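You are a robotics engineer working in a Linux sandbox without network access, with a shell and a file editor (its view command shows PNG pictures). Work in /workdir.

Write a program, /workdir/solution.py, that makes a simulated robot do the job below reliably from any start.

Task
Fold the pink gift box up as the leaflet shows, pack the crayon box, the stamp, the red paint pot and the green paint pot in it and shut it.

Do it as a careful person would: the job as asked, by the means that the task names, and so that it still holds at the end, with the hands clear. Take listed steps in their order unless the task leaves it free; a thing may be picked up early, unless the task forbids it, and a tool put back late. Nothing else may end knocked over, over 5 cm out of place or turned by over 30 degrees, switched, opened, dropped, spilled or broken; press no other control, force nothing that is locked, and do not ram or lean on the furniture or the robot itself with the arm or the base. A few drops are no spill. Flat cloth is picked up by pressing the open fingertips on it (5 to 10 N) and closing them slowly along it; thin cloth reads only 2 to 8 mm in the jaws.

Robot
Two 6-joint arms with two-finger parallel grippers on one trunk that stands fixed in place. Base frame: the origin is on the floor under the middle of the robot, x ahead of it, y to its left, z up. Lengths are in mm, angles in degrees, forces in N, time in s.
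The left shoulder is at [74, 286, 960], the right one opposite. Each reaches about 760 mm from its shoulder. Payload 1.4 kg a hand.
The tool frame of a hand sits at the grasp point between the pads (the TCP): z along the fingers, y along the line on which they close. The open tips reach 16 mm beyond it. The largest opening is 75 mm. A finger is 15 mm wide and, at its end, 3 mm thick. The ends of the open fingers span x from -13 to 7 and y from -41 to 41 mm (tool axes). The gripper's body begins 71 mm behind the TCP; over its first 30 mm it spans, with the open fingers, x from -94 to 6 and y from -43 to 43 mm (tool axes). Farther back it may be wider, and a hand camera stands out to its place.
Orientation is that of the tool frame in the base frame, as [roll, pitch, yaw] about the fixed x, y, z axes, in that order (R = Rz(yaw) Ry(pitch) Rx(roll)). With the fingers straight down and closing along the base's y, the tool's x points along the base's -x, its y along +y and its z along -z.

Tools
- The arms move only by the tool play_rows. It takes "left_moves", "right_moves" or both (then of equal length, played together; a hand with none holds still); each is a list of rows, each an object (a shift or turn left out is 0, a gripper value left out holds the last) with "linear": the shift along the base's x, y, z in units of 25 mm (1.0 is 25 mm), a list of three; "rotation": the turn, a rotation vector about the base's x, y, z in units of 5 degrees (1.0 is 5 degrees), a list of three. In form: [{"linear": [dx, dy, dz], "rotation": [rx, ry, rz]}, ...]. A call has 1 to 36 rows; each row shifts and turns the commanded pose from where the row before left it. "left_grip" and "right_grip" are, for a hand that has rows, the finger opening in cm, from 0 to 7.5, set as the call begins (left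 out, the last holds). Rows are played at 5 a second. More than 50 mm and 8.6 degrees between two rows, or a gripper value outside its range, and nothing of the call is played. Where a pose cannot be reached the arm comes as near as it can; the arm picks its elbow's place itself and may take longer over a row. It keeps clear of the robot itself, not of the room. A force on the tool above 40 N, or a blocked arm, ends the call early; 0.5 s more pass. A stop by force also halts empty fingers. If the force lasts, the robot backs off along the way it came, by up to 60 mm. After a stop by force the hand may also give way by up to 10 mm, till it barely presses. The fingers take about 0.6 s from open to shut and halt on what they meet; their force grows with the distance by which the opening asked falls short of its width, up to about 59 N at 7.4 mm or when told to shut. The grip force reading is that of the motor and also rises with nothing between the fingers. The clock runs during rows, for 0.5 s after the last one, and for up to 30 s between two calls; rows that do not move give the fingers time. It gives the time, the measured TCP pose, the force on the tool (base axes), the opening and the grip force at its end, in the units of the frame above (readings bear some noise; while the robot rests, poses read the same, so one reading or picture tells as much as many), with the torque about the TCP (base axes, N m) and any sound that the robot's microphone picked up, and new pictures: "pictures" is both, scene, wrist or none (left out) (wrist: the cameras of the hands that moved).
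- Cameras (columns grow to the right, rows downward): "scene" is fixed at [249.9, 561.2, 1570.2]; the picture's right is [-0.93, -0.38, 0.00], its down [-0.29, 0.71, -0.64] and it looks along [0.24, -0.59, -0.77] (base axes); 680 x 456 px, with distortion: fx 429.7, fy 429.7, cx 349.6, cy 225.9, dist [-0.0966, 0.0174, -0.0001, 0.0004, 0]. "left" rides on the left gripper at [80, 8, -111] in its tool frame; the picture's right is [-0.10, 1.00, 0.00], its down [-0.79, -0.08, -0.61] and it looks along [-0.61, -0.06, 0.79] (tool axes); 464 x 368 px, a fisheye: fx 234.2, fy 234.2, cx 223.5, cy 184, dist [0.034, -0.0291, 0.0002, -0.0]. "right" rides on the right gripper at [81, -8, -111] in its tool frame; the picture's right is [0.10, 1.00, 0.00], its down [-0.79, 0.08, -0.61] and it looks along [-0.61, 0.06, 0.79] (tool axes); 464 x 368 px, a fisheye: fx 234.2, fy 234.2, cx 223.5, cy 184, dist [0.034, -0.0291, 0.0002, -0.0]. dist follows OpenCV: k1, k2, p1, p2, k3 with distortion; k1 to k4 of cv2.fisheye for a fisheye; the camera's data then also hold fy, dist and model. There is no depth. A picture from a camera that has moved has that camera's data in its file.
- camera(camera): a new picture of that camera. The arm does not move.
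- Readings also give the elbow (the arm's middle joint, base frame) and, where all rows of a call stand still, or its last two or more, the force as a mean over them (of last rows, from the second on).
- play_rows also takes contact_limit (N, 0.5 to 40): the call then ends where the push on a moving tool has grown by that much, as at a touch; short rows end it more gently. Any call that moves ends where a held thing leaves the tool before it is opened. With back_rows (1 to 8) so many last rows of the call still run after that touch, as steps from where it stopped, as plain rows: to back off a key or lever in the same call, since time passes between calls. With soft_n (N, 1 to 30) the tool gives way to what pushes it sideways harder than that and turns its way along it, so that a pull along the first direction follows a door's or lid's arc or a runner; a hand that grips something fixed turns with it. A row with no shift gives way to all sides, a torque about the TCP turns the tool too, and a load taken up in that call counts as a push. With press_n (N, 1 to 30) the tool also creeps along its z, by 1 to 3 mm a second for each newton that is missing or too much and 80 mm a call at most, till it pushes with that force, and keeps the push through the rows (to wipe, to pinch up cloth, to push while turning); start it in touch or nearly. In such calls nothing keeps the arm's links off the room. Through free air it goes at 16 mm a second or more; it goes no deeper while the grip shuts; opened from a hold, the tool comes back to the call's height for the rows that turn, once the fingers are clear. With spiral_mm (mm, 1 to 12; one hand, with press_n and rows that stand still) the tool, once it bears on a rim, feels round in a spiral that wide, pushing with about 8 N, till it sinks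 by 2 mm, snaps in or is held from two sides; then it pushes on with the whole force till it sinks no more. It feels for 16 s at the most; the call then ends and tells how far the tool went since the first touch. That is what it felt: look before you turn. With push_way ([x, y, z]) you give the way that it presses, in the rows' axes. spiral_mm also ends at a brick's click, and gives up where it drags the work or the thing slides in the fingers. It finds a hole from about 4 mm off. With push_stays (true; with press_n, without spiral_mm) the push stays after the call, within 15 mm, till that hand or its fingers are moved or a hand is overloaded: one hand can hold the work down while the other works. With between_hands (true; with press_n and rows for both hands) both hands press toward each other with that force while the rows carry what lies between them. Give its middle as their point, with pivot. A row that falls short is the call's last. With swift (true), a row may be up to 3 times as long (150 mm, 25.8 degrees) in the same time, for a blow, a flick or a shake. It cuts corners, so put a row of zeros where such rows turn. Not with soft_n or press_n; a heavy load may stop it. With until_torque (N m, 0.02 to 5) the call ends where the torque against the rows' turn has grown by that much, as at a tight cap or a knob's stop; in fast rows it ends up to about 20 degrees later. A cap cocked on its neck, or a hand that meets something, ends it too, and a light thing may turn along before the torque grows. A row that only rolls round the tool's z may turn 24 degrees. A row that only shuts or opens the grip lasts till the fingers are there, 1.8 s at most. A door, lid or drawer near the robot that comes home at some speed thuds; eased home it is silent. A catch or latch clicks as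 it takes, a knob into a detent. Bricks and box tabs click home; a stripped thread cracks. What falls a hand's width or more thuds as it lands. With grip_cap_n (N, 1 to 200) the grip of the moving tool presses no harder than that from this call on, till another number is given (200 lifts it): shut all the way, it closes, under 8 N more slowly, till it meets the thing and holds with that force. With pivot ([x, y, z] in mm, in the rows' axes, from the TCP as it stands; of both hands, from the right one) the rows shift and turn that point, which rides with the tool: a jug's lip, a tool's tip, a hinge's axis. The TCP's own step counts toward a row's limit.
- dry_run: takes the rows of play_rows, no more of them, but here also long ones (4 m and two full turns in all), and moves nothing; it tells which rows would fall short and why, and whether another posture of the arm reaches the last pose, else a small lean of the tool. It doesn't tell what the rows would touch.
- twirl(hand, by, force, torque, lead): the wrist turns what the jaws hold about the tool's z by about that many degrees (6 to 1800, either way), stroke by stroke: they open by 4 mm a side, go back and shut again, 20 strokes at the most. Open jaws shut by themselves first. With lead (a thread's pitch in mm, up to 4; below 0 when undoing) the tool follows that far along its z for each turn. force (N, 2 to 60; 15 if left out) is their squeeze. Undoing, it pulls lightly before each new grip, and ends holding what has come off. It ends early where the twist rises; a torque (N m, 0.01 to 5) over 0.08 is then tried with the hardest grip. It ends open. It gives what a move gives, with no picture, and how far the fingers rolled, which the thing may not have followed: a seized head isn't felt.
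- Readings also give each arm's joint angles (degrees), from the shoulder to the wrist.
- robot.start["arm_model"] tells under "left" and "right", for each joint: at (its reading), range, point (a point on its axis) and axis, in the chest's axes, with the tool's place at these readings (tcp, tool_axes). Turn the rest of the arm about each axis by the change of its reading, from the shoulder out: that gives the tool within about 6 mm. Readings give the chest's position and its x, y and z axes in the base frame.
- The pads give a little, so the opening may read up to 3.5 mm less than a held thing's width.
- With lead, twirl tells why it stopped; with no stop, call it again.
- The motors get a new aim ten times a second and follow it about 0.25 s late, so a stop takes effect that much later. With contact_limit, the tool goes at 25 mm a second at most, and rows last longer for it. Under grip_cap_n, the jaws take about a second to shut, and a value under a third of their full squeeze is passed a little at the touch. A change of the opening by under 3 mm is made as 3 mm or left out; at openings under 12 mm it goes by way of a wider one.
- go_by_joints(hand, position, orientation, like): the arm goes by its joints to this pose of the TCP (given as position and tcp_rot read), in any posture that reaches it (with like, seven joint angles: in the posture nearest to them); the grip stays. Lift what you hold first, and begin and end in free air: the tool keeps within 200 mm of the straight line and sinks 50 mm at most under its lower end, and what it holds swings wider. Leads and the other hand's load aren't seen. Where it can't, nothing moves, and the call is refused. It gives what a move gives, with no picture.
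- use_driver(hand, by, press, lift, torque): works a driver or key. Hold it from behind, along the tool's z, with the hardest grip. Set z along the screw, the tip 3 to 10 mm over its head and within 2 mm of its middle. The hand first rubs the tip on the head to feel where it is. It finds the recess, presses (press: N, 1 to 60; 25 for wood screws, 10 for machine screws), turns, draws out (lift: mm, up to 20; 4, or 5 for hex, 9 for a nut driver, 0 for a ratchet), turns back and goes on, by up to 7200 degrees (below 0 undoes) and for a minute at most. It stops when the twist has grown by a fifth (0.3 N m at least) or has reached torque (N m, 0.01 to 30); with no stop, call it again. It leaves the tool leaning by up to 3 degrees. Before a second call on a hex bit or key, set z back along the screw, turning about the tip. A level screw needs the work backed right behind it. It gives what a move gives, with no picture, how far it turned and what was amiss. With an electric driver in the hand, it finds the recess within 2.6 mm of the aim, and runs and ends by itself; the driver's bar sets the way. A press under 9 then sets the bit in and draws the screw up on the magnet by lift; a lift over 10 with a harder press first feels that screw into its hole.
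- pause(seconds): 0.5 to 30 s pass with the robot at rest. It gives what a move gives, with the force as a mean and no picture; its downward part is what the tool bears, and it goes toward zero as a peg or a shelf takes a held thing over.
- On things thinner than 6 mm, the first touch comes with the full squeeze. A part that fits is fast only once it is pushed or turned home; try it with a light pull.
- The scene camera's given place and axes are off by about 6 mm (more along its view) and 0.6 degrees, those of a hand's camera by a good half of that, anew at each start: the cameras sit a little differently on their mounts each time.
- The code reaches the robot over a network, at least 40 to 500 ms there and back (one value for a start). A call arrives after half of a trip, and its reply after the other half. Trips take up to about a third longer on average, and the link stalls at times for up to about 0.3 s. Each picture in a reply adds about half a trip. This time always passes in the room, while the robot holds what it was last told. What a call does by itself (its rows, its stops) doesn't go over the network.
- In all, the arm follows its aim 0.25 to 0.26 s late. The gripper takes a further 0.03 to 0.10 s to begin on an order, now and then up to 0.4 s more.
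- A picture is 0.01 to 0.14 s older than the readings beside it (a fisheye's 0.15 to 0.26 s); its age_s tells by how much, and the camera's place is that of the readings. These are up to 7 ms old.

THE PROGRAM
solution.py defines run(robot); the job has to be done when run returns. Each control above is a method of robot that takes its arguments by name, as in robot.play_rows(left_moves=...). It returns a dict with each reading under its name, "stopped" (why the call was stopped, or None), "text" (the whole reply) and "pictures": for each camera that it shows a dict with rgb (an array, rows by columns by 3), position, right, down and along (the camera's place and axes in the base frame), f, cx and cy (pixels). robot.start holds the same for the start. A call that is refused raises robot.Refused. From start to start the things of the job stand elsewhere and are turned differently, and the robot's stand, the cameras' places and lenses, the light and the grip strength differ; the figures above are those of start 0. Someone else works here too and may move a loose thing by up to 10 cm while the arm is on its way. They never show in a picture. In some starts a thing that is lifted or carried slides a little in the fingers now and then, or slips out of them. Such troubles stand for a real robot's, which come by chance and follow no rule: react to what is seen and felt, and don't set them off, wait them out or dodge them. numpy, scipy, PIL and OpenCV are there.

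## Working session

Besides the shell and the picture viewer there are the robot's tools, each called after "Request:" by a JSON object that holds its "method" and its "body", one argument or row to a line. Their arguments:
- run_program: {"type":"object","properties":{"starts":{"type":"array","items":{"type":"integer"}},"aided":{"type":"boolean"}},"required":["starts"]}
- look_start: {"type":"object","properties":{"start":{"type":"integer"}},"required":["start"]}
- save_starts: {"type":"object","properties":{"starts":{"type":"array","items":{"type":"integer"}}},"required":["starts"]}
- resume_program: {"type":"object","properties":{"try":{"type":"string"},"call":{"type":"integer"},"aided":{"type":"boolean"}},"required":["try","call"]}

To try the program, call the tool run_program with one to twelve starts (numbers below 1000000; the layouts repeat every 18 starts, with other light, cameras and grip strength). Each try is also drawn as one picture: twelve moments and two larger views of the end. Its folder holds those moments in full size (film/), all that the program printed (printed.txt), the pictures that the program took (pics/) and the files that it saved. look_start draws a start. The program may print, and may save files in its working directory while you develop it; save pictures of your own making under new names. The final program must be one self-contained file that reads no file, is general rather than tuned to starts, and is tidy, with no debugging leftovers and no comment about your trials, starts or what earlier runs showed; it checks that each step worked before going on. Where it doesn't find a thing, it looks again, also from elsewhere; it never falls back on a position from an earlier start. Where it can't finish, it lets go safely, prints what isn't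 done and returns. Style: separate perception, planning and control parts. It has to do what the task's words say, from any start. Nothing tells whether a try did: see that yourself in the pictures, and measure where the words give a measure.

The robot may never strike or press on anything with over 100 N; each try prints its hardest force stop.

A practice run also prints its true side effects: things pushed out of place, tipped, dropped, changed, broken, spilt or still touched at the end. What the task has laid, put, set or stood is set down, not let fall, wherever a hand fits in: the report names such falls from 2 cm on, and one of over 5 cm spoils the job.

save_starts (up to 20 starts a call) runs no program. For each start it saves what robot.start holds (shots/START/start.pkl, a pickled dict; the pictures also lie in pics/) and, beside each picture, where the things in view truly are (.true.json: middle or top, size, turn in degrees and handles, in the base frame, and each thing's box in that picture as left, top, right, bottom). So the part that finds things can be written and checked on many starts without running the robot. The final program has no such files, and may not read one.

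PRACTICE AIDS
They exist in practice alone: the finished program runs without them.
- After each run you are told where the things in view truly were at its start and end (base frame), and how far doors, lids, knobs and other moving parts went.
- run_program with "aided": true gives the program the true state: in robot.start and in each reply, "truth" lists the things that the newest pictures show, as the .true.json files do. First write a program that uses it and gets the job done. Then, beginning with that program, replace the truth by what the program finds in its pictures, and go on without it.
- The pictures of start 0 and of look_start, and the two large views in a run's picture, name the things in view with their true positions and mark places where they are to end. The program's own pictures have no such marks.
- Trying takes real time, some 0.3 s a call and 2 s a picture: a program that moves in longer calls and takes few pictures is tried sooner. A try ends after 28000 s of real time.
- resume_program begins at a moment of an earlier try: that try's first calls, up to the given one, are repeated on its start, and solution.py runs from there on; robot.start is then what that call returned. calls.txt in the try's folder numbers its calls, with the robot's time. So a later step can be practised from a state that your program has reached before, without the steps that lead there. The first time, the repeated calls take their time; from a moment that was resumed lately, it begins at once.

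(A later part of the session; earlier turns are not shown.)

```bash
cd /workdir; ls; wc -l src/*.py; cat src/0_head.py src/1_see.py
```

```text
dev
pics
runs
shots
solution.py
src
start0
  284 src/0_head.py
  413 src/1_see.py
  463 src/2_plan.py
  194 src/3_act.py
  463 src/4_job.py
 1817 total
"""Folds the pink gift box, packs the four goods into it and shuts it.

Lengths are in mm, angles in degrees, forces in N. A pose is (position, rotation matrix).
The box frame has its origin on the table under the middle of the box's floor, Y toward the
roll-over front wall and Z up. A panel's angle is 0 when flat and 90 when in its final place.
"""
import re
from collections import namedtuple
from contextlib import suppress

import cv2
import numpy as np
from scipy.optimize import least_squares

TABLE = 740.0
CARD = 2.6
UP = np.array([0.0, 0.0, 1.0])
HANDS = ('left', 'right')


class Trouble(Exception):
    """A step of the job could not be done."""


# ======================================================================================
# Geometry: rotations, the arms, the blank and the goods
# ======================================================================================

def vec(*values):
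    return np.array(values, float)


def unit(v):
    return v / (np.linalg.norm(v, axis=-1, keepdims=True) + 1e-12)


def cos_sin(angle):
    return vec(np.cos(np.radians(angle)), np.sin(np.radians(angle)))


def wrap(angle, period=360):
    return (angle + period / 2) % period - period / 2


def turn(rotation_vector):
    return cv2.Rodrigues(np.radians(np.array(rotation_vector, float)))[0]


def turn_of(rotation):
    """The rotation vector of a rotation matrix."""
    skew = (rotation - rotation.T)[[2, 0, 1], [1, 2, 0]] / 2
    sine, cosine = np.linalg.norm(skew), (np.trace(rotation) - 1) / 2
    if cosine < -0.99:
        return np.degrees(cv2.Rodrigues(rotation)[0].ravel())
    return unit(skew) * np.degrees(np.arctan2(sine, cosine))


def rot_x(angle):
    return turn([angle, 0, 0])


def rot_y(angle):
    return turn([0, angle, 0])


def rot_z(angle):
    return turn([0, 0, angle])


JOINT_LOW = vec(-148, -88, 2, -88, 2, -118)
JOINT_HIGH = vec(173, 118, 175, 88, 178, 118)
JOINT_STIFFNESS = vec(80, 80, 80, 10, 10, 10)       # N m / rad
WRIST_TO_TCP = vec(44, 0, 166.3)


def mirror(hand):
    return 1 if hand == 'left' else -1


def other_hand(hand):
    return 'right' if hand == 'left' else 'left'


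def shoulder(hand):
    return vec(60, 300 * mirror(hand), 960)


def arm_chain(q, hand):
    """A point on each joint's axis, the axes, and the tool's pose."""
    side = mirror(hand)
    frame = rot_z(-side * q[0])
    points = [shoulder(hand), shoulder(hand) + frame @ vec(20, 0, 0)]
    axes = [-side * UP] + [frame[:, 1]] * 3
    for angle, link in zip(q[1:4], (vec(0, 0, 264), vec(-60, 0, 245), vec(0, 0, 74))):
        frame = frame @ rot_y(angle)
        points.append(points[-1] + frame @ link)
    axes.append(-side * frame[:, 0])
    frame = frame @ rot_x(-side * (q[4] - 90)) @ rot_z(-side * q[5])
    axes.append(-side * frame[:, 2])
    points.append(points[-1])
    return np.array(points), np.array(axes), (points[-1] + frame @ WRIST_TO_TCP, frame)


def forward(q, hand):
    return arm_chain(q, hand)[2]


def inverse(pose, hand):
    """Joint angles, elbow up. A pose beyond reach gives those of the stretched arm."""
    side = mirror(hand)
    wrist = pose[0] - pose[1] @ WRIST_TO_TCP - shoulder(hand)
    heading = np.degrees(np.arctan2(wrist[1], wrist[0]))
    frame, wrist = rot_z(-heading) @ pose[1], rot_z(-heading) @ wrist
    swing = -np.degrees(np.arcsin(np.clip(frame[1, 2], -1, 1)))
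    pitch = np.degrees(np.arctan2(frame[0, 2], frame[2, 2])) % 360
    rest = (rot_y(pitch) @ rot_x(swing)).T @ frame
    roll = np.degrees(np.arctan2(rest[1, 0], rest[0, 0]))
    x, _, z = wrist - rot_y(pitch) @ vec(0, 0, 74) - vec(20, 0, 0)
    upper, lower = 264, np.hypot(245, 60)
    bend = np.arccos(np.clip((x * x + z * z - upper ** 2 - lower ** 2) / (2 * upper * lower), -1, 1))
    lift = np.degrees(np.arctan2(x, z) - np.arctan2(lower * np.sin(bend), upper + lower * np.cos(bend)))
    elbow = np.degrees(bend) + 13.76
    return vec(-side * heading, lift, elbow, pitch - lift - elbow, 90 - side * swing, -side * roll)


# Balls (x, y, z, radius) that enclose the hand, and the corners of the trunk's platform.
HAND_BALLS = np.array([[80, 0, -111, 22], [-75, 25, -86, 22], [-75, -25, -86, 22], [-10, 40, -75, 22],
                       [-10, -40, -75, 22], [-44, 0, -130, 35], [-44, 0, -170, 45], [0, 0, 0, 12]])
PLATFORM = vec(-65, -430, 780), vec(160, 430, 852)


def joint_margin(pose, hand):
    """Degrees left to the nearest joint limit or a stretched elbow, or mm left to the trunk."""
    q, balls = inverse(pose, hand), pose[0] + HAND_BALLS[:, :3] @ pose[1].T
    clearance = np.linalg.norm(balls - np.clip(balls, *PLATFORM), axis=1) - HAND_BALLS[:, 3]
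    return min((q - JOINT_LOW).min(), (JOINT_HIGH - q).min(), q[2] - 24, clearance.min())


def lever_arms(q, hand, point):
    """How the point moves (m) for each radian of each joint."""
    points, axes, _ = arm_chain(q, hand)
    return np.cross(axes, point - points) / 1000


def gravity_torques(q, hand):
    points, axes, (_, frame) = arm_chain(q, hand)
    centres = [(points[1] + points[2]) / 2, (points[2] + points[3]) / 2, (points[3] + points[4]) / 2,
               points[4] + frame @ vec(0, 0, 15), points[4] + frame @ vec(12, 0, 75)]
    torques = np.zeros(6)
    for link, (mass, centre) in enumerate(zip((1.5, 1.0, 0.45, 0.4, 0.7), centres), 2):
        torques[:link] -= 9.81e-3 * mass * np.cross(axes, centre - points)[:link, 2]
    return torques


# Hinges: parent, a point on the crease and the direction away from the parent, all in the flat blank.
# Names ending in - and + lie toward -X and +X.
HINGES = {
    'front': (None, (0, 76.5), (0, 1)),
    'top': ('front', (0, 121.3), (0, 1)),
    'inner': ('top', (0, 128.4), (0, 1)),
    'back': (None, (0, -76.6), (0, -1)),
    'lid': ('back', (0, -121.6), (0, -1)),
    'flap': ('lid', (0, -264.7), (0, -1)),
    'side-': (None, (-86.5, 0), (-1, 0)),
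    'side+': (None, (86.5, 0), (1, 0)),
    'front ear-': ('side-', (-109, 73.3), (0, 1)),
    'front ear+': ('side+', (109, 73.3), (0, 1)),
    'back ear-': ('side-', (-109, -73.3), (0, -1)),
    'back ear+': ('side+', (109, -73.3), (0, -1)),
    'wing-': ('lid', (-82, -205), (-1, 0)),
    'wing+': ('lid', (82, -205), (1, 0)),
}
PANELS = list(HINGES)


def blank_pieces():
    """Convex pieces of the blank: panel, corners, and for each edge c (cut), f (fold) or - (unused)."""
    def across(wide, y0, narrow, y1):
        return [(wide, y0), (narrow, y1), (-narrow, y1), (-wide, y0)]

    pieces = [(None, across(86.5, -76.6, 86.5, 76.5), 'ffff'),
              ('front', across(88, 76.5, 88, 121.3), 'cfc-'),
              ('top', across(86, 121.3, 84, 128.4), '----'),
              ('inner', across(83.7, 128.4, 81.5, 170.2), 'cccf'),
              ('back', across(87, -76.6, 87, -121.6), 'cfc-'),
              ('lid', across(82, -121.6, 82, -264.7), 'fff-'),
              ('flap', across(77, -264.7, 65, -300.5), 'ccc-')]
    halves = [('inner', [(30, 170.2), (32, 173.2), (63, 173.2), (65, 170.2)], '-c--'),
              ('side', [(86.5, -73.3), (131.8, -73.3), (131.8, 73.3), (86.5, 73.3)], 'fcf-'),
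              ('front ear', [(89.5, 73.3), (129.5, 73.3), (129.5, 112), (119.5, 130.4), (89.5, 130.4)], '-cccc'),
              ('back ear', [(89.5, -73.3), (129.5, -73.3), (129.5, -106.5), (119.5, -125.3), (89.5, -125.3)],
               '-cccc'),
              ('wing', [(82, -128), (95, -132.5), (104, -141.5), (118.8, -167), (118.8, -243), (82, -256)],
               'ccccc-')]
    for name, corners, kinds in halves:
        for sign, mark in ((-1, '-'), (1, '+')):
            pieces.append((name if name in HINGES else name + mark, [(sign * x, y) for x, y in corners], kinds))
    return pieces


def panel_frames(angles):
    """For the floor and then each panel, the rotation and shift from the flat blank into the box frame."""
    frames = {None: (np.eye(3), UP * CARD / 2)}
    for (name, (parent, point, out)), angle in zip(HINGES.items(), angles):
        point, fold = vec(*point, 0), turn(angle * vec(out[1], -out[0], 0))
        rotation, shift = frames[parent]
        frames[name] = (rotation @ fold, shift + rotation @ (point - fold @ point))
    return np.array([f[0] for f in frames.values()]), np.array([f[1] for f in frames.values()])


def panel_point(name, flat, angles):
    """Where a point of the flat blank lies in the box frame, given some panels' angles by name."""
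    rotations, shifts = panel_frames([angles.get(panel, 0) for panel in PANELS])
    index = PANELS.index(name) + 1
    return rotations[index] @ vec(*flat) + shifts[index]


class Blank:
    """Points along the blank's edges, and the pieces that can hide them."""

    def __init__(self):
        index = {name: i for i, name in enumerate([None] + PANELS)}
        pieces = blank_pieces()
        self.piece_frame = np.array([index[piece[0]] for piece in pieces])
        self.borders = np.zeros((len(pieces), 6, 3))
        samples = []
        for i, (name, corners, kinds) in enumerate(pieces):
            corners = np.array(corners, float)
            for k, (a, b) in enumerate(zip(corners, np.roll(corners, -1, 0))):
                length, along = np.linalg.norm(b - a), unit(b - a)
                out = vec(along[1], -along[0])
                out *= np.sign(out @ (a - corners.mean(0)))
                self.borders[i, k] = [*out, out @ a]
                if kinds[k] != '-' and length > 10:
                    for s in np.linspace(4, length - 4, max(1, int(length / 6))):
                        samples.append([index[name], *(a + s * along), *out, kinds[k] == 'c', 0])
        samples += [[0, sign * x, 69, 0, 1, 1, 1] for sign in (-1, 1) for x in range(33, 64, 5)]
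        samples = np.array(samples)
        self.frame = samples[:, 0].astype(int)
        self.point = np.pad(samples[:, 1:3], ((0, 0), (0, 1)))
        self.out = np.pad(samples[:, 3:5], ((0, 0), (0, 1)))
        self.cut, self.slot = samples[:, 5] > 0, samples[:, 6] > 0
        carried = np.zeros((len(index), len(PANELS)), bool)
        for j, name in enumerate(PANELS):
            carried[j + 1] = carried[index[HINGES[name][0]]]
            carried[j + 1, j] = True
        self.rides_on = carried[self.frame]

    def first_hit(self, rotations, shifts, eye, targets):
        """Where the ray from the eye to each target first meets the card, as a share of its length."""
        rotations, shifts = rotations[self.piece_frame], shifts[self.piece_frame]
        start = np.einsum('pij,pi->pj', rotations, eye - shifts)
        ray = (targets - eye) @ rotations
        share = -start[:, None, 2] / (ray[..., 2] + 1e-9)
        hit = start[:, None, :2] + share[..., None] * ray[..., :2]
        outside = hit @ self.borders[..., :2].transpose(0, 2, 1) - self.borders[:, None, :, 2]
        return np.where((outside.max(-1) <= 0.3) & (share > 0), share, np.inf).min(0)


BLANK = Blank()

# What is packed, in this order: its size, the turn after which it looks the same (0 if round), the colours of its
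# top's rim and middle and how well they must match, the fingertips' height on it, the hand's lean toward its camera
# and its place in the box.
Good = namedtuple('Good', 'length width height period rim middle match grip lean place')
GOODS = {'green paint pot': Good(38, 38, 31, 0, 'green', 'white', 1.05, 12, 15, (-49, 27)),
         'stamp': Good(40, 40, 21, 90, 'wood', 'red', 1.05, 6, 15, (0, 27)),
         'red paint pot': Good(38, 38, 31, 0, 'red', 'white', 1.05, 12, 15, (49, 27)),
         'crayon box': Good(95, 52, 18, 180, 'yellow', 'yellow', 0.85, 5, 0, (0, -33))}
# A pot that has fallen over shows as a lump of its colour, and is taken lower down.
TOPPLED = {name: GOODS[name]._replace(length=41, width=41, height=17, rim=colour, middle=colour, grip=5)
           for name, colour in (('green paint pot', 'green'), ('red paint pot', 'deep red'))}
BOARD = 8.0

# A good as it is seen, with its foot and its yaw in the base frame.
Thing = namedtuple('Thing', 'good place yaw')


def in_box(place, box):
    return rot_z(-box[2])[:2, :2] @ (place[:2] - box[:2])


def on_table(place, box):
    return box[:2] + rot_z(box[2])[:2, :2] @ place


# ======================================================================================
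# Perception
# ======================================================================================

FINGERTIP = vec(7, 2, 16)       # the corner of a finger that its camera sees; y is counted from the pad


def camera_mount(hand):
    side = mirror(hand)
    u, _, v = np.linalg.svd(np.array([[-0.098 * side, -0.787, -0.609], [0.995, -0.078 * side, -0.06 * side],
                                      [0, -0.612, 0.791]]))
    return vec(80, 8 * side, -111), u @ v


def sample(image, pixels, outside=np.nan):
    """The image's values at these pixels."""
    flat = pixels.reshape(-1, 2).astype(np.float32)
    padded = np.pad(flat, ((0, -len(flat) % 512 or 512), (0, 0))).reshape(-1, 512, 2)
    values = cv2.remap(image, padded, None, cv2.INTER_LINEAR, borderMode=cv2.BORDER_CONSTANT,
                       borderValue=(outside,) * 3)
    return values.reshape(-1, *image.shape[2:])[:len(flat)].reshape(*pixels.shape[:-1], *image.shape[2:])


def disc(size):
    return cv2.getStructuringElement(cv2.MORPH_ELLIPSE, (size, size))


class View:
    """One picture, with its lens, its place and the colour measures that are read from it."""

    def __init__(self, picture):
        self.fisheye = picture['model'] == 'fisheye'
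        self.k = np.array(picture['dist'], float)
        self.focal, self.centre = vec(picture['f'], picture['fy']), vec(picture['cx'], picture['cy'])
        u, _, v = np.linalg.svd(np.column_stack([picture['right'], picture['down'], picture['along']]))
        self.eye, self.axes = np.array(picture['position'], float), u @ v
        self.rgb = cv2.GaussianBlur(np.asarray(picture['rgb'], np.float32), (0, 0), 0.7)
        self.value = self.rgb.max(-1)
        magenta = self.rgb[..., 0] + self.rgb[..., 2] - 2 * self.rgb[..., 1]
        smooth = cv2.GaussianBlur(magenta, (0, 0), 1.2)
        grey = (smooth > -0.08 * self.value - 3) & (smooth < 0.24 * self.value + 5)
        dark = (grey & (self.value < 0.42 * np.percentile(self.value, 90))).astype(np.uint8)
        robot = cv2.dilate(cv2.morphologyEx(dark, cv2.MORPH_OPEN, disc(9)), disc(17)) & dark
        self.hidden = cv2.dilate(robot, disc(5)) > 0
        self.magenta = np.where(self.hidden, np.nan, magenta).astype(np.float32)
        pink = np.clip((magenta / (self.value + 60) - 0.04) / 0.08, 0, 1)
        self.pink = cv2.GaussianBlur(np.where(self.hidden, 0, 2 * pink - 1).astype(np.float32), (0, 0), 2)

    def lens(self, points):
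        """Pixels of points given in the camera's axes."""
        k = self.k
        if self.fisheye:
            radius = np.hypot(points[..., 0], points[..., 1]) + 1e-9
            angle = np.arctan2(radius, points[..., 2])
< truncated lines 356-439 >
...r = (sample(view.magenta, centre + k * reach) for k in (-1, 0, 1))
        rim, line = np.minimum(near, far), self.line[:, None]
        response = np.where(line, (near + far) / 2 - middle, near - far)
        clear = np.where(line, (rim > 15) & (rim - middle > 0.2 * (rim + 20)),
                         (near > 12) & (near - far > 0.45 * (abs(near) + abs(far) + 20)))
        away = abs(offsets) / span[:, None]
        merit = np.where(clear & (away <= 1), response * (1 - 0.4 * away ** 2), 0)
        best = merit.argmax(1)
        peak = np.where(clear & (abs(offsets - offsets[best][:, None]) < 2.1), response, 0)
        weight = np.maximum(peak - 0.7 * peak.max(1, keepdims=True), 0)
        return (weight @ offsets / (weight.sum(1) + 1e-9), merit.max(1) > 0,
                np.isfinite(response[:, len(offsets) // 2]))

    def coverage(self, view):
        """The length (pixels) of the picture's edges that this outline accounts for, less what it shows in vain."""
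        error, found, in_sight = self.measure(view, 3.0)
        ends = (self.pixel + self.normal * error[:, None])[:, None] + self.tangent[:, None] * [[-3], [3]]
        canvas = np.zeros(view.value.shape, np.float32)
        close, exact = found & (abs(error) < 2), found & (abs(error) < 1)
        for chosen, worth in ((~found, -0.4), (found, 0.6), (close, 0.85), (exact, 1)):
            cv2.polylines(canvas, ends[chosen & in_sight].round().astype(np.int32), False, worth, 4)
        return canvas.sum() / 5

    def slopes(self, view):
        """How each point's pixel moves with the camera's pose, and with the box's pose and its angles."""
        def about(origin):
            return np.radians(np.cross(self.point - origin, self.across))

        columns = [self.across[:, 0], self.across[:, 1], about(self.origin)[:, 2]]
        for j, (_, point, out) in enumerate(HINGES.values()):
            rotation = self.rotations[j + 1]
            swing = about(rotation @ vec(*point, 0) + self.shifts[j + 1]) @ rotation @ vec(out[1], -out[0], 0)
            columns.append(swing * self.rides_on[:, j])
        scale = self.scale[:, None]
        return -np.hstack([self.across, about(view.eye)]) * scale, np.column_stack(columns) * scale


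def search_box(view, box, angles, reach, swing, fine=False):
    """The box's place within reach and swing that best parts pink from not pink, and how well it does."""
    outline = Outline(view, box, angles, slice(None, None, 2))
    point, across = outline.point[~outline.line] - outline.origin, outline.across[~outline.line]
    step = 4 if fine else 10
    grid = np.arange(-np.ceil(reach / step), np.ceil(reach / step) + 1) * step
    shifts = np.stack(np.meshgrid(grid, grid, [0]), -1).reshape(-1, 1, 3)
    best = (-np.inf, box)
    for yaw in np.arange(-np.ceil(swing * 3 / step), np.ceil(swing * 3 / step) + 1) * step / 3:
        inside, outside = (
            sample(view.pink, view.project((point + k * step * across) @ rot_z(yaw).T + outline.origin + shifts), 0)
            for k in (-1, 1))
        score = (np.minimum(inside, -outside) + 0.5 * (inside - outside)).sum(1) / (2 * len(point))
        score -= 0.02 * ((shifts[:, 0] ** 2).sum(1) / reach ** 2 + (yaw / swing) ** 2)
        if score.max() > best[0]:
            best = (score.max(), box + [*shifts[score.argmax(), 0, :2], yaw])
    return best if fine else search_box(view, best[1], angles, 10, 3, True)


class Estimate:
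    """A Kalman filter over both arms' errors, the box's place (x, y, yaw) and its panels' angles."""

    ARM = {'left': slice(0, 30), 'right': slice(30, 60)}
    BOX, ANGLES, SHAPE, SLOP = slice(60, 63), slice(63, 77), slice(60, 77), slice(77, 83)

    def __init__(self):
        self.mean = np.zeros(83)
        self.cov = np.diag(np.r_[np.ones(60), 400, 400, 16, np.full(14, 0.1), np.ones(6)])
        self.tip_errors = {hand: [] for hand in HANDS}
        self.unsure = {}

    @property
    def box(self):
        return self.mean[self.BOX].copy()

    def angle(self, name):
        return self.mean[self.ANGLES][PANELS.index(name)]

    def tool_pose(self, q, hand):
        position, rotation = erring_pose(self.mean[self.ARM[hand]], q, hand, gravity_torques(q, hand))
        return position + rotation @ np.median(self.tip_errors[hand] or [np.zeros(3)], 0), rotation

    def _reset(self, index, value, spread):
        self.mean[index], self.cov[index, :], self.cov[:, index] = value, 0, 0
        self.cov[index, index] = spread ** 2

    def box_moved(self, spread, to=None):
        """The box may have shifted by about this much, from where it was or from where it was taken to."""
        if to is not None:
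            self.mean[self.BOX] = to
        self.cov[self.BOX, self.BOX] += np.diag([spread, spread, spread / 3]) ** 2

    def panel_moved(self, name, guess, low=None, high=None, spread=4):
        """The panel should now stand at about guess; with low and high, the next views search that range."""
        self._reset(63 + PANELS.index(name), guess, spread)
        if low is not None:
            self.unsure[name,] = np.arange(low, high + 1, 2.0)[:, None]

    def panels_moved(self, names, choices):
        """These panels stand at one of these sets of angles, most likely the first. The next views choose."""
        for name, guess in zip(names, choices[0]):
            self.panel_moved(name, guess)
        self.unsure[names] = np.array(choices, float)

    def _place_camera(self, view, state, q, hand, torques):
        """Puts the view where this state has it, and tells how its pose changes with the arm's errors."""
        place, axes = camera_mount(hand)

        def camera(errors):
            position, rotation = erring_pose(errors, q, hand, torques)
            return position + rotation @ place, rotation @ axes

        errors = state[self.ARM[hand]]
        eye, frame = camera(errors)
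        view.eye, view.axes = eye + state[self.SLOP][:3], turn(state[self.SLOP][3:]) @ frame
        nudged = [camera(errors + 0.01 * nudge) for nudge in np.eye(30)]
        return np.array([[*(e - eye), *turn_of(f @ frame.T)] for e, f in nudged]).T / 0.01

    def locate(self, view, hand, q):
        """Puts a hand camera's view where the arm's estimated errors have it."""
        self._place_camera(view, self.mean * (np.arange(83) < 77), q, hand, gravity_torques(q, hand))
        return view

    def _fit(self, view, state, arm, chosen, spans):
        """Moves the state until the chosen edges fit the view. Gives it with its covariance."""
        prior = np.linalg.inv(self.cov)
        for span in spans:
            camera_slopes = self._place_camera(view, state, *arm)
            outline = Outline(view, state[self.BOX], state[self.ANGLES], chosen)
            error, found, _ = outline.measure(view, span)
            by_camera, by_shape = outline.slopes(view)
            slopes = np.zeros((len(error), len(state)))
            slopes[:, self.ARM[arm[1]]], slopes[:, self.SLOP] = by_camera @ camera_slopes, by_camera
            slopes[:, self.SHAPE] = by_shape
            step = np.zeros(len(state))
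            for loose in (span, span / 2.5, span / 5):
                misfit = (error - slopes @ step) / max(loose, 0.8)
                weight = found / (1 + misfit ** 2) ** 2 / (1 + outline.scale ** 2 + (span / 4) ** 2)
                information = prior + slopes.T @ (slopes * weight[:, None])
                step = np.linalg.solve(information, slopes.T @ (weight * error) - prior @ (state - self.mean))
            state = state + step
        self._place_camera(view, state, *arm)
        return state, np.linalg.inv(information)

    @staticmethod
    def _support(view, box, angles, chosen, span):
        """How many of the chosen edge points are found, and how many are in sight."""
        error, found, in_sight = Outline(view, box, angles, chosen).measure(view, span)
        return (found * in_sight * (1 - 0.5 * (error / span) ** 2)).sum(), in_sight.sum()

    def _scan(self, view, state, names):
        """The best supported choice of angles for some panels, or None where the view doesn't show them.

        A panel can mimic the edges behind it, so a choice far from the guess must also explain more of the picture.
        """
        index = [PANELS.index(name) for name in names]
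        own, shapes = BLANK.rides_on[:, index].any(1), np.tile(state[self.ANGLES], (len(self.unsure[names]), 1))
        shapes[:, index] = self.unsure[names]
        off = abs(shapes - self.mean[self.ANGLES])[:, index].max(1)
        support = np.array([self._support(view, state[self.BOX], shape, own, 3.0) for shape in shapes])
        merit = support @ [1, -0.3] - off / 30
        best = max(np.argmax(np.where(off < 15, merit, -np.inf)), np.argmax(merit),
                   key=lambda i: Outline(view, state[self.BOX], shapes[i], own | self._steady()).coverage(view))
        return shapes[best, index] if merit[best] > 3 else None

    def _steady(self):
        return ~BLANK.rides_on[:, [PANELS.index(name) for names in self.unsure for name in names]].any(1)

    def _match(self, view, arm):
        """The state that fits the view's steady edges, and the share of them that it explains."""
        state, own = self.mean.copy(), self.ARM[arm[1]]
        camera_slopes = self._place_camera(view, state, *arm)
        doubt = np.sqrt(np.diag(camera_slopes @ self.cov[own, own] @ camera_slopes.T)[3:].sum() * 25
                        + np.diag(self.cov)[self.BOX] @ [0.5, 0.5, 4])
        spans = (10, 6, 4, 3)
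        if doubt > 6:
            state[self.BOX] = search_box(view, self.box, state[self.ANGLES], min(3 * doubt, 140), min(doubt, 30))[1]
            spans = (22, 16, 12) + spans
        state, _ = self._fit(view, state, arm, self._steady(), spans)
        found, in_sight = self._support(view, state[self.BOX], state[self.ANGLES], self._steady(), 2.5)
        return state, found / max(in_sight, 30)

    def absorb(self, view, hand, q, gap):
        """Takes in a hand camera's view. False, with the box left where it was, if the view does not show it."""
        tip_error = fingertip_error(view, hand, gap) if gap > 45 else None
        if tip_error is not None:
            self.tip_errors[hand].append(tip_error)
        for i, spread in enumerate((0.6, 0.6, 0.6, 0.12, 0.12, 0.12)):
            self._reset(77 + i, 0, spread)
        arm, cov = (q, hand, gravity_torques(q, hand)), self.cov.copy()
        state, share = self._match(view, arm)
        if share < 0.6:
            self.box_moved(35)
            elsewhere, its_share = self._match(view, arm)
            if its_share > max(0.65, share + 0.15):
                state, share = elsewhere, its_share
            else:
                self.cov = cov
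        if share < 0.45:
            return False
        self._place_camera(view, state, *arm)
        for names in sorted(self.unsure, key=lambda names: PANELS.index(names[0])):
            choice = self._scan(view, state, names)
            if choice is not None:
                del self.unsure[names]
                for name, angle in zip(names, choice):
                    state[63 + PANELS.index(name)] = angle
                    self.panel_moved(name, angle)
        self.mean, self.cov = self._fit(view, state, arm, self._steady(), (4, 3, 3))
        drift = np.r_[np.zeros(63), np.full(14, 0.1), np.zeros(6)]
        drift[self.ARM[hand]][:6] = (0.04 / ARM_SPREAD[0]) ** 2
        self.cov += np.diag(drift)
        return True


def plan_view(view, image, xs, ys, height, outside=0):
    """The image as it lies on a level plane this far above the table, with rows along x and columns along y."""
    x, y = np.meshgrid(xs, ys, indexing='ij')
    return sample(image, view.project(np.stack([x, y, np.full(x.shape, TABLE + height)], -1)), outside)


def table_edge(scene):
    """The x of the table's near edge: where the top's colour begins."""
    xs, ys = np.arange(150, 560, 3.0), np.arange(-100, 600, 5.0)
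    colours = np.log(plan_view(scene, scene.rgb, xs, ys, 0) + 8)
    top = np.median(colours[(plan_view(scene, scene.magenta, xs, ys, 0) < -8) & (xs[:, None] > 340)], 0)
    shade = (colours - top).mean(-1)
    alike = (np.linalg.norm(colours - top - shade[..., None], axis=-1) < 0.06) & (abs(shade) < 0.5)
    share = cv2.morphologyEx(alike.astype(np.uint8), cv2.MORPH_OPEN, disc(5)).mean(1)
    return xs[np.argmax(share > 0.05)]


# Hue and how far it may be off, least and most saturation, and brightness as a share of the picture's.
COLOURS = {'red': (0, 16, 0.5, 1, 0.4), 'deep red': (2, 12, 0.57, 1, 0.5), 'green': (130, 42, 0.36, 1, 0.2),
           'yellow': (51, 14, 0.42, 1, 0.6), 'wood': (28, 19, 0.17, 0.64, 0.6), 'white': (0, 180, 0, 0.3, 0.6)}
GLOSSY = 'yellow'       # a lamp's glare may bleach a part of it


def coloured(view, name):
    """For each pixel, how surely it shows this colour on a face that is turned up to the light."""
    hue, saturation, value = cv2.split(cv2.cvtColor(view.rgb, cv2.COLOR_RGB2HSV))
    middle, off, least, most, bright = COLOURS[name]
    lit = bright * np.percentile(value, 90)
    shows = (abs(wrap(hue - middle)) <= off) & (saturation >= least) & (saturation <= most)
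    if name == GLOSSY:
        glare = value > 0.93 * value.max()
        patches = cv2.connectedComponents(glare.astype(np.uint8))[1]
        shows |= np.isin(patches, patches[shows & glare])
    return shows * np.minimum(value / lit, 1).astype(np.float32) ** 2


def find_good(view, good, near, reach):
    """The thing, if it shows within reach of a place and at its level."""
    step = 1.5 if reach < 100 else 2.5
    half = int((good.length / 2 + 20) / step)
    grid = np.arange(-half - int(reach / step), half + int(reach / step) + 1) * step
    rim, middle = (plan_view(view, coloured(view, name), near[0] + grid, near[1] + grid, near[2] + good.height)
                   for name in (good.rim, good.middle))
    x, y = np.mgrid[-half:half + 1, -half:half + 1] * step

    def share(image, zone):
        return cv2.matchTemplate(image, (zone / zone.sum()).astype(np.float32), cv2.TM_CCORR)

    best = (good.match, None)
    for yaw in range(0, good.period or 1, 3 if reach < 100 else 10):
        along, across = (abs(x * axis[0] + y * axis[1]) for axis in (cos_sin(yaw), cos_sin(yaw + 90)))
        depth = np.minimum(good.length / 2 - along, good.width / 2 - across)
        band, core = 6, 13
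        if not good.period:
            depth, band, core = good.width / 2 - np.hypot(x, y), 4, 4.5
        on_rim, in_middle = share(rim, (depth >= 0) & (depth < band)), share(middle, depth >= core)
        beyond = share(rim, (depth < 0) & (depth > -6))
        score = (on_rim + in_middle - 0.6 * beyond) * (np.minimum(on_rim, in_middle) > 0.3)
        if score.max() > best[0]:
            i, j = np.unravel_index(score.argmax(), score.shape)
            best = (score.max(), Thing(good, near + [grid[i + half], grid[j + half], 0], yaw))
    return best[1]
```

```bash
cd /workdir; cat src/4_job.py
```

```text
# ======================================================================================
# The job: each step is played, looked at and repeated where it fell short
# ======================================================================================

# The flat blank is sought all over the left hand's part of the table: middle, angles, reach and swing.
BLANK_SEARCH = vec(430, 210, 0), np.zeros(len(PANELS)), 200, 48


def tries_until(done, most, trouble):
    """Counts off the tries at something, till it is done."""
    for count in range(most):
        if done():
            return
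        yield count
    if not done():
        raise Trouble(trouble)


class Job:
    def __init__(self, robot):
        self.estimate = Estimate()
        self.arms = Arms(robot, self.estimate)
        self.press = 27.5
        self.places = {}
        self.seen = {}

    # ---- Looking

    def angles(self):
        return {name: self.estimate.angle(name) for name in PANELS}

    def glance(self, hand):
        self.arms.settle(hand)
        return self.estimate.absorb(self.arms.picture(hand), hand, self.arms.joints(hand), self.arms.gap(hand))

    def view_from(self, hand, station):
        self.arms.attempt(hand, [Stroke([station], 75, rest=1)])
        return self.glance(hand)

    def look(self, hand, target=(0, 0), height=120):
        """Updates the estimate from where the hand is and, if that does not show enough, from elsewhere."""
        if self.glance(hand) and not self.estimate.unsure:
            return
        for attempt, station in enumerate(viewpoints(vec(*target), hand, self.estimate.box, height)[:4]):
            if self.view_from(hand, station) and (not self.estimate.unsure or attempt > 0):
                self.estimate.unsure.clear()
                return
        raise Trouble('the box was not found')

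    def approach(self, hand, plan):
        """Goes to where a plan begins, looks from there, and gives the plan as it then stands."""
        first = plan()[0]
        self.arms.play(hand, [first._replace(stations=first.stations[:1], rest=1)])
        self.estimate.box_moved(3)
        self.glance(hand)
        return plan()

    def learn_arm(self, hand, target):
        """Views of the box in several postures tell the arm's errors. Gives how many of them showed it."""
        box, shown = self.estimate.box, 0
        to_shoulder = rot_z(-box[2]) @ (shoulder(hand) - placed(Station(vec(*target, 0), np.eye(3)), box)[0])
        heading = np.degrees(np.arctan2(to_shoulder[1], to_shoulder[0]))
        for roll, lean, height in ((80, 0, 130), (0, -20, 100), (-80, 20, 90), (0, 0, 80)):
            camera = cos_sin(heading + roll)
            station = Station(vec(*(target - 30 * camera), height), attitude(camera, cos_sin(heading + 90), lean))
            if joint_margin(placed(station, box), hand) > 9:
                shown += self.view_from(hand, station)
        return shown

    def find_box(self):
        self.arms.play('right', overhead(300, -330, 190), BASE_FRAME)
        for aside in (None, (300, 480, 200), (320, -20, 200)):
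            if aside:
                self.arms.play('left', overhead(*aside), BASE_FRAME)
            scene = self.arms.picture('scene')
            self.places = box_places(table_edge(scene))
            _, rough = search_box(scene, *BLANK_SEARCH)
            self.estimate.box_moved(15 if aside else 0, rough)
            self.glance('left')
            if self.learn_arm('left', vec(-30, -40)) >= 2:
                return
        raise Trouble('the box was not found')

    # ---- Holding and sliding the box

    def park(self, hand):
        self.arms.play(hand, overhead(0, -170, 130, 0) if hand == 'left' else overhead(40, 330, 150, 0))

    def hold(self, hand, plan):
        self.arms.hold(hand, self.approach(hand, lambda: plan[0]), plan[1])

    def clear_of_trunk(self):
        """Drags a blank that lies too near for the hand to get at its near side."""
        for _ in range(3):
            box = self.estimate.box
            if box[0] > 385:
                return
            shift = vec(410 - box[0], 0, 0)
            self.arms.attempt('left', drag(box, shift), BASE_FRAME, 75)
            self.estimate.box_moved(15, box + shift)
            self.look('left')

    def slide_box(self, hand, grips, goals):
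        """Takes the box by a raised wall, with the handiest of these grips, and slides it through these places."""
        for _ in range(3):
            grip = max(grips, key=lambda grip: least_margin([Stroke(slide_path(grip, self.estimate.box, goals))],
                                                            hand, BASE_FRAME))

            def above():
                return within_reach(grip._replace(point=grip.point + 70 * UP), hand, self.estimate.box)

            self.arms.play(hand, self.approach(hand, lambda: [Stroke([above()], 36), Stroke([grip], pace=25),
                                                              Stroke([], 0, cap=22)]))
            with suppress(Halted):
                self.arms.play(hand, [Stroke(slide_path(grip, self.estimate.box, goals), pace=40, cap=22, rest=1)],
                               BASE_FRAME)
            self.estimate.box_moved(8, gripped_box(grip, self.arms.station(hand, BASE_FRAME), goals[-1]))
            self.arms.play(hand, [Stroke([], 36), Stroke([above()], pace=40, rest=1)])
            self.look(hand)
            if (abs(self.estimate.box - goals[-1]) < [25, 25, 10]).all():
                return
            goals = [goal for goal in goals[:-1] if goal[2] < self.estimate.box[2]] + goals[-1:]
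        raise Trouble('the box could not be slid')

    def slide_by_side(self, name, goals):
        self.slide_box('left', [wall_grip(name, self.estimate.angle(name), side, 17) for side in (-1, 1)], goals)

    # ---- Folding

    def pinch(self, name, end):
        """One round of pinching a panel up. Tells whether it was overfolded, and None if the hand was halted."""
        def plan():
            return max((pinch_round(name, self.estimate.angle(name), end, side, self.press) for side in (-1, 1)),
                       key=lambda choice: least_margin(choice[0][:1], 'left', self.estimate.box))

        if self.estimate.angle(name) < 6:
            self.approach('left', lambda: plan()[0])
        angle, (strokes, overfolds) = self.estimate.angle(name), plan()
        if not self.arms.attempt('left', strokes, gap=75):
            self.press, overfolds = max(self.press - 1.5, 23), False
        self.estimate.box_moved(3)
        self.estimate.panel_moved(name, 0.69 * end - 30 if overfolds else angle + 14, angle - 8, 105)
        for ear in (other for other in PANELS if HINGES[other][0] == name and 'ear' in other and overfolds):
            self.estimate.panel_moved(ear, self.estimate.angle(ear), spread=3)
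        self.look('left', HINGES[name][1])
        return overfolds

    def crease(self, name, wanted, end, ease=4):
        """Folds a panel over, in rounds, till it springs back to no less than the wanted angle."""
        for _ in tries_until(lambda: self.estimate.angle(name) >= wanted, 14, f'the {name} does not stay up'):
            if self.pinch(name, end):
                wanted -= ease

    def fold_near_side(self):
        self.clear_of_trunk()
        self.crease('side-', 84, 163, 2)

    def fold_near_wing(self):
        clear = vec(self.places['wing'][0][0], min(self.estimate.box[1] + 60, 380), 0)
        self.slide_by_side('side-', [clear] + self.places['wing'])
        self.crease('wing-', 86, 171, 1.5)

    def turn_box(self):
        self.slide_by_side('side-', self.places['turn'])

    def fold_other_side(self):
        self.crease('side+', 82, 163, 2)
        self.crease('wing+', 86, 171, 1.5)
        self.crease('flap', 50, 114)
        self.slide_by_side('side+', self.places['front'])

    def tuck_ear(self, hand, name, wanted):
        side = HINGES[name][0]
        for tries in range(3):
            if self.estimate.angle(name) > wanted - 3 * tries:
                return
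            self.arms.attempt(hand, self.approach(
                hand, lambda: ear_fold(name, self.estimate.angle(side), self.estimate.angle(name))), gap=45)
            self.estimate.box_moved(3)
            self.estimate.panel_moved(side, self.estimate.angle(side), spread=2)
            self.estimate.panel_moved(name, min(wanted + 4, 90), -4, 104)
            self.look(hand, (0, np.sign(HINGES[name][1][1]) * 140))
        if self.estimate.angle(name) < 69:
            raise Trouble(f'the {name} does not stay in')

    def lift_strip(self):
        for tries in tries_until(lambda: strip_edge(self.angles())[1] > 36, 7, 'the front strip could not be lifted'):
            force = min(8 + 2.5 * tries, 14)
            self.arms.attempt('right', self.approach('right', lambda: strip_lift(self.angles(), force)), gap=60)
            self.estimate.panel_moved('top', self.estimate.angle('top') + 3)
            self.estimate.panel_moved('front', 30, -2, 60)
            self.look('right', (0, 150))

    def fold_front_ears(self):
        self.park('left')
        self.learn_arm('right', vec(10, 150))
        self.park('right')
        self.pinch('top', 0)
        self.hold('left', hold_down((0, -30), attitude((1, 0), (0, -1), 25), 30))
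        for mark in '-+':
            self.tuck_ear('right', 'front ear' + mark, 78)
        self.lift_strip()

    def roll_strip(self):
        """Raises the strip against a braced side wall and rolls it over the ears."""
        self.arms.let_go('left')
        self.hold('left', brace(30))
        self.estimate.panel_moved('side+', 89)
        angles = self.angles()
        strokes, bend = (wall_raise(angles), 4) if angles['top'] + angles['inner'] < 30 else bent_wall_raise(angles)
        self.arms.play('right', strokes)
        if not self.arms.follow('right', wall_roll(bend)):
            raise Halted('the strip jams')

    def squeeze_wall(self):
        """Tells whether the jaws came down to the doubled wall's thickness."""
        for _ in range(3):
            self.arms.play('right', [Stroke([], 25)])
            self.arms.steer('right', [astride_wall(z) for z in (14, 11, 11, 11)], np.zeros(3), 14)
            self.arms.play('right', wall_squeeze())
            squeezed = self.arms.gap('right') < 12
            if squeezed:
                with suppress(Halted):
                    self.arms.play('right', wall_seat())
                break
        self.arms.attempt('right', wall_release(), gap=30)
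        return squeezed

    def wall_stands(self, doubled):
        """Looks at the front wall, which has sprung back or, if it has been doubled, may stand."""
        self.arms.let_go('left')
        self.park('left')
        inners = (62, 56, 66) if doubled else (40, 48, 56, 63, 32, 23, 14, 3)
        sprung = [(front, top, inner) for front in range(52, 32, -4) for top in (57, 50, 43, 36, 26, 8)
                  for inner in inners]
        self.estimate.panels_moved(('front', 'top', 'inner'), [(90, 76, 103), (89, 84, 95)] * doubled + sprung)
        for name in ('side-', 'side+', 'front ear-', 'front ear+'):
            self.estimate.panel_moved(name, self.estimate.angle(name))
        self.estimate.box_moved(3)
        self.look('right', (0, 120))
        return self.estimate.angle('front') > 75

    def lock_wall(self):
        """Presses on the standing wall and tells whether both its tabs have clicked into the floor."""
        for force in (22, 29):
            self.arms.attempt('right', self.approach('right', lambda: wall_press(force)), gap=70)
            if self.arms.clicks >= 2:
                for name in ('front', 'top', 'inner', 'side-', 'side+', 'front ear-', 'front ear+'):
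                    self.estimate.panel_moved(name, 89.5, spread=1)
                return True
        return False

    def fold_front_wall(self):
        standing = doubled = False
        for _ in range(5):
            try:
                if standing:
                    self.arms.play('right', [Stroke([on_strip((56.5, z), 0, 30) for z in (90, 55, 25)], 30, 25)])
                else:
                    self.roll_strip()
                doubled |= self.squeeze_wall()
            except Halted:
                self.arms.withdraw('right', 50)
            standing = self.wall_stands(doubled)
            if standing:
                if self.lock_wall():
                    return
                standing = self.wall_stands(doubled)
            self.park('right')
        raise Trouble('the front wall does not lock')

    def lid_slope(self):
        return self.estimate.angle('back') + self.estimate.angle('lid')

    def lift_lid(self):
        """Lifts the lid off the table, so that a finger gets under it."""
        for _ in tries_until(lambda: self.lid_slope() > 8, 4, 'the lid could not be lifted'):
            self.arms.attempt('left', self.approach('left', lambda: lid_lift(self.angles())), gap=60)
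            self.estimate.panel_moved('back', 11, -2, 40)
            self.look('left', (0, -200))

    def raise_back_wall(self):
        """Folds the back ears in and the back wall up. It springs halfway back, which leaves the box open to pack."""
        self.slide_box('right', [Station(vec(0, 73, 20), attitude((1, 0)))], self.places['pack'])
        for wanted in (85, 91, 94):
            self.hold('right', hold_down((0, 12), attitude((1, 0), (0, 1), 35), 22))
            for mark in '-+':
                self.tuck_ear('left', 'back ear' + mark, wanted)
            self.lift_lid()
            slope = max(self.lid_slope() - 0.2 * self.estimate.angle('lid'), 15)
            self.arms.attempt('left', lid_approach(slope, 0) + lid_push(slope, 126, 0) + lid_push(126, 60, 0, 0)
                              + [Stroke([on_lid(60, 0, clear=50)])])
            self.arms.let_go('right')
            self.estimate.box_moved(3)
            raised = [(back, lid) for back in (50, 46, 54, 42, 58) for lid in range(13, 46, 6)]
            self.estimate.panels_moved(('back', 'lid'), raised + [(4, lid) for lid in range(4, 60, 3)])
            self.look('right', (0, 30))
            if self.estimate.angle('back') > 30:
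                return
        raise Trouble('the back wall jams under its ears')

    # ---- Packing

    def spot(self, name, near, reach):
        """Notes all things that the right hand's camera shows. Gives this one, upright or toppled, or None."""
        self.arms.settle('right')
        view = self.estimate.locate(self.arms.picture('right'), 'right', self.arms.joints('right'))
        found = {other: find_good(view, good, vec(*near[:2], BOARD), 330) for other, good in GOODS.items()}
        found[name] = find_good(view, GOODS[name], near, reach) or found[name]
        if not found[name] and name in TOPPLED:
            found[name] = find_good(view, TOPPLED[name], near, 330)
        for other, rough in found.items():
            if rough:
                level = CARD if (abs(in_box(rough.place, self.estimate.box)) < [86, 76]).all() else BOARD
                self.seen[other] = find_good(view, rough.good, vec(*rough.place[:2], level), 20) or rough
        return found[name] and self.seen[name]

    def search(self, name):
        """Finds a thing, from one place after another."""
        box = self.estimate.box
        lookouts = [(400, -220), (box[0] + 20, box[1] - 50), (480, -330), (300, -330), (470, -120), (380, -480)]
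        for x, y in lookouts:
            self.arms.attempt('right', overhead(x, y, 130), BASE_FRAME)
            found = self.spot(name, vec(x, y, BOARD), 330)
            if found:
                return found
        raise Trouble(f'the {name} was not found')

    def pack(self, name):
        """Goes over a thing, takes it if a look from there shows it as expected, and looks where it has got to."""
        thing, deeper = self.seen.get(name) or self.search(name), 0
        for _ in tries_until(lambda: is_packed(thing, self.estimate.box), 10, f'the {name} could not be packed'):
            tool = best_grasp(thing, [seen for other, seen in self.seen.items() if other != name], self.estimate.box)
            self.arms.attempt('right', pick_up(thing.good, thing.place, tool)[:1], BASE_FRAME)
            found = self.spot(name, thing.place, 40)
            turned = wrap(found.yaw - thing.yaw, thing.good.period) if found and thing.good.period else 0
            if found and np.linalg.norm(found.place - thing.place) < 25 and abs(turned) < 20:
                place = found.place
                if self.carry(found.good, pick_up(found.good, place - UP * deeper, rot_z(turned) @ tool)):
                    place = vec(*on_table(found.good.place, self.estimate.box), CARD)
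                else:
                    deeper = 4
                found = self.spot(name, place, 40)
            thing = found or self.search(name)

    def carry(self, good, picking):
        """Takes a thing and sets it in the box. False if it was missed or lost on the way."""
        try:
            self.arms.play('right', picking[:3], BASE_FRAME)
            laying, leaving = put_down(good, self.estimate.box, min(self.arms.gap('right'), good.width + 10))
            for strokes, frame in ((picking[3:], BASE_FRAME), (laying[:1], None), (laying[1:], None)):
                if self.arms.gap('right') < good.width / 2:
                    raise Halted('nothing is held')
                self.arms.play('right', strokes, frame, carrying=True)
        except Halted:
            self.arms.withdraw('right', good.width + 16)
            return False
        self.arms.play('right', leaving)
        self.estimate.box_moved(4)
        self.glance('right')
        return True

    def pack_goods(self):
        """Packs one thing after another, and again those that a last look does not show in the box."""
        def missing():
            return [name for name in GOODS
                    if name not in self.seen or not is_packed(self.seen[name], self.estimate.box)]

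        for _ in tries_until(lambda: not missing(), 3, 'a thing does not stay in the box'):
            for name in missing():
                self.pack(name)

    # ---- Shutting

    def lower_lid(self):
        """The left hand pushes the lid nearly shut while the right one keeps the box from sliding."""
        slope = min(self.lid_slope() - 8, 130)
        self.arms.play('right', [Stroke([fence(110, 130), fence(95, 40)], 0, 35), Stroke([fence(79, 38)], pace=15)])
        self.arms.play('left', lid_approach(slope, LID_GAP) + lid_push(slope, TUCK_SLOPE - 3, LID_GAP))
        self.arms.steer('left', [astride_lid(y, TUCK_SLOPE, push, 2.3) for y, push in ((-22, 1), (-16, 2), (-16, 2))],
                        np.zeros(3), 3)
        self.arms.play('right', [Stroke([fence(102, 42), shoehorn(104)], pace=20, rest=1)])
        self.estimate.box_moved(4)
        self.estimate.panel_moved('back', 87, spread=2)
        self.estimate.panel_moved('lid', TUCK_SLOPE - 87, 58, 94)
        self.glance('right')

    def tuck_flap(self, depth):
        """The right hand bends the flap in to this Y, and the left one, which backs the box, lowers the lid."""
        def left_y():
            return self.arms.station('left', self.estimate.box, astride_lid(0, 180, 0, 0).spot).point[1]

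        y, left_extra, right_extra = left_y(), np.zeros(3), np.zeros(3)
        for reach, slope, push in flap_tuck(depth):
            left_extra = self.arms.steer('left', [astride_lid(y, slope, 1 + 0.5 * push, 2.3 + 0.6 * push)], left_extra)
            right_extra = self.arms.steer('right', [shoehorn(reach + left_y() - y, push)], right_extra)
        self.arms.play('right', [Stroke([shoehorn(depth + 6), shoehorn(100)], pace=12)])
        self.arms.play('left', lid_press(y))

    def lid_is_shut(self):
        """Looks at the lid, which has sprung back, stands ajar or lies shut."""
        sprung = [(back, lid, 62) for back in (54, 48, 60) for lid in (55, 50, 60, 45, 40, 32, 24, 14)]
        hooked = [(85, lid, 62) for lid in range(50, 82, 4)] + [(86, lid, 86) for lid in range(80, 99, 3)]
        self.estimate.panels_moved(('back', 'lid', 'flap'), sprung + hooked)
        self.estimate.box_moved(8)
        self.look('right', (0, 120), 150)
        return self.lid_slope() > 175

    def shut_lid(self):
        """Only the flap's spring holds the lid, so the flap is bent no farther than it takes to get it in."""
        for depth in (65.5, 64, 62, 60):
            try:
                self.lower_lid()
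                self.tuck_flap(depth)
            except Halted:
                self.arms.withdraw('left', LID_GAP)
                self.arms.withdraw('right', 0)
            self.park('left')
            self.arms.play('right', [Stroke([Station(vec(0, 130, 150), attitude((1, 0), (0, 1), 10))], 75, rest=1)])
            if self.lid_is_shut():
                return
        raise Trouble('the lid does not stay shut')

    # ---- The whole

    def stand_clear(self):
        for hand in HANDS:
            with suppress(Halted):
                self.arms.let_go(hand)
            self.arms.withdraw(hand, 75)

    def carry_out(self, step):
        """Does a step. If a hand is halted on the way, both stand clear, the box is looked for and it starts anew."""
        for _ in range(2):
            with suppress(Halted):
                return step()
            self.stand_clear()
            self.estimate.box_moved(20)
            self.look('left')
        return step()

    def steps(self):
        return [('finding the box', self.find_box), ('the near side wall', self.fold_near_side),
                ('the near lid wing', self.fold_near_wing), ('turning the box', self.turn_box),
                ('the other side wall, lid wing and the flap', self.fold_other_side),
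                ('the front ears', self.fold_front_ears), ('the front wall', self.fold_front_wall),
                ('the back wall', self.raise_back_wall), ('packing', self.pack_goods),
                ('shutting the lid', self.shut_lid)]


def run(robot):
    job = Job(robot)
    steps = job.steps()
    try:
        while steps:
            job.carry_out(steps[0][1])
            del steps[0]
        print('The box is folded, packed and shut.')
    except Trouble as trouble:
        print(f'Stopped because {trouble}. Not done: {"; ".join(name for name, _ in steps)}.')
    job.stand_clear()
```

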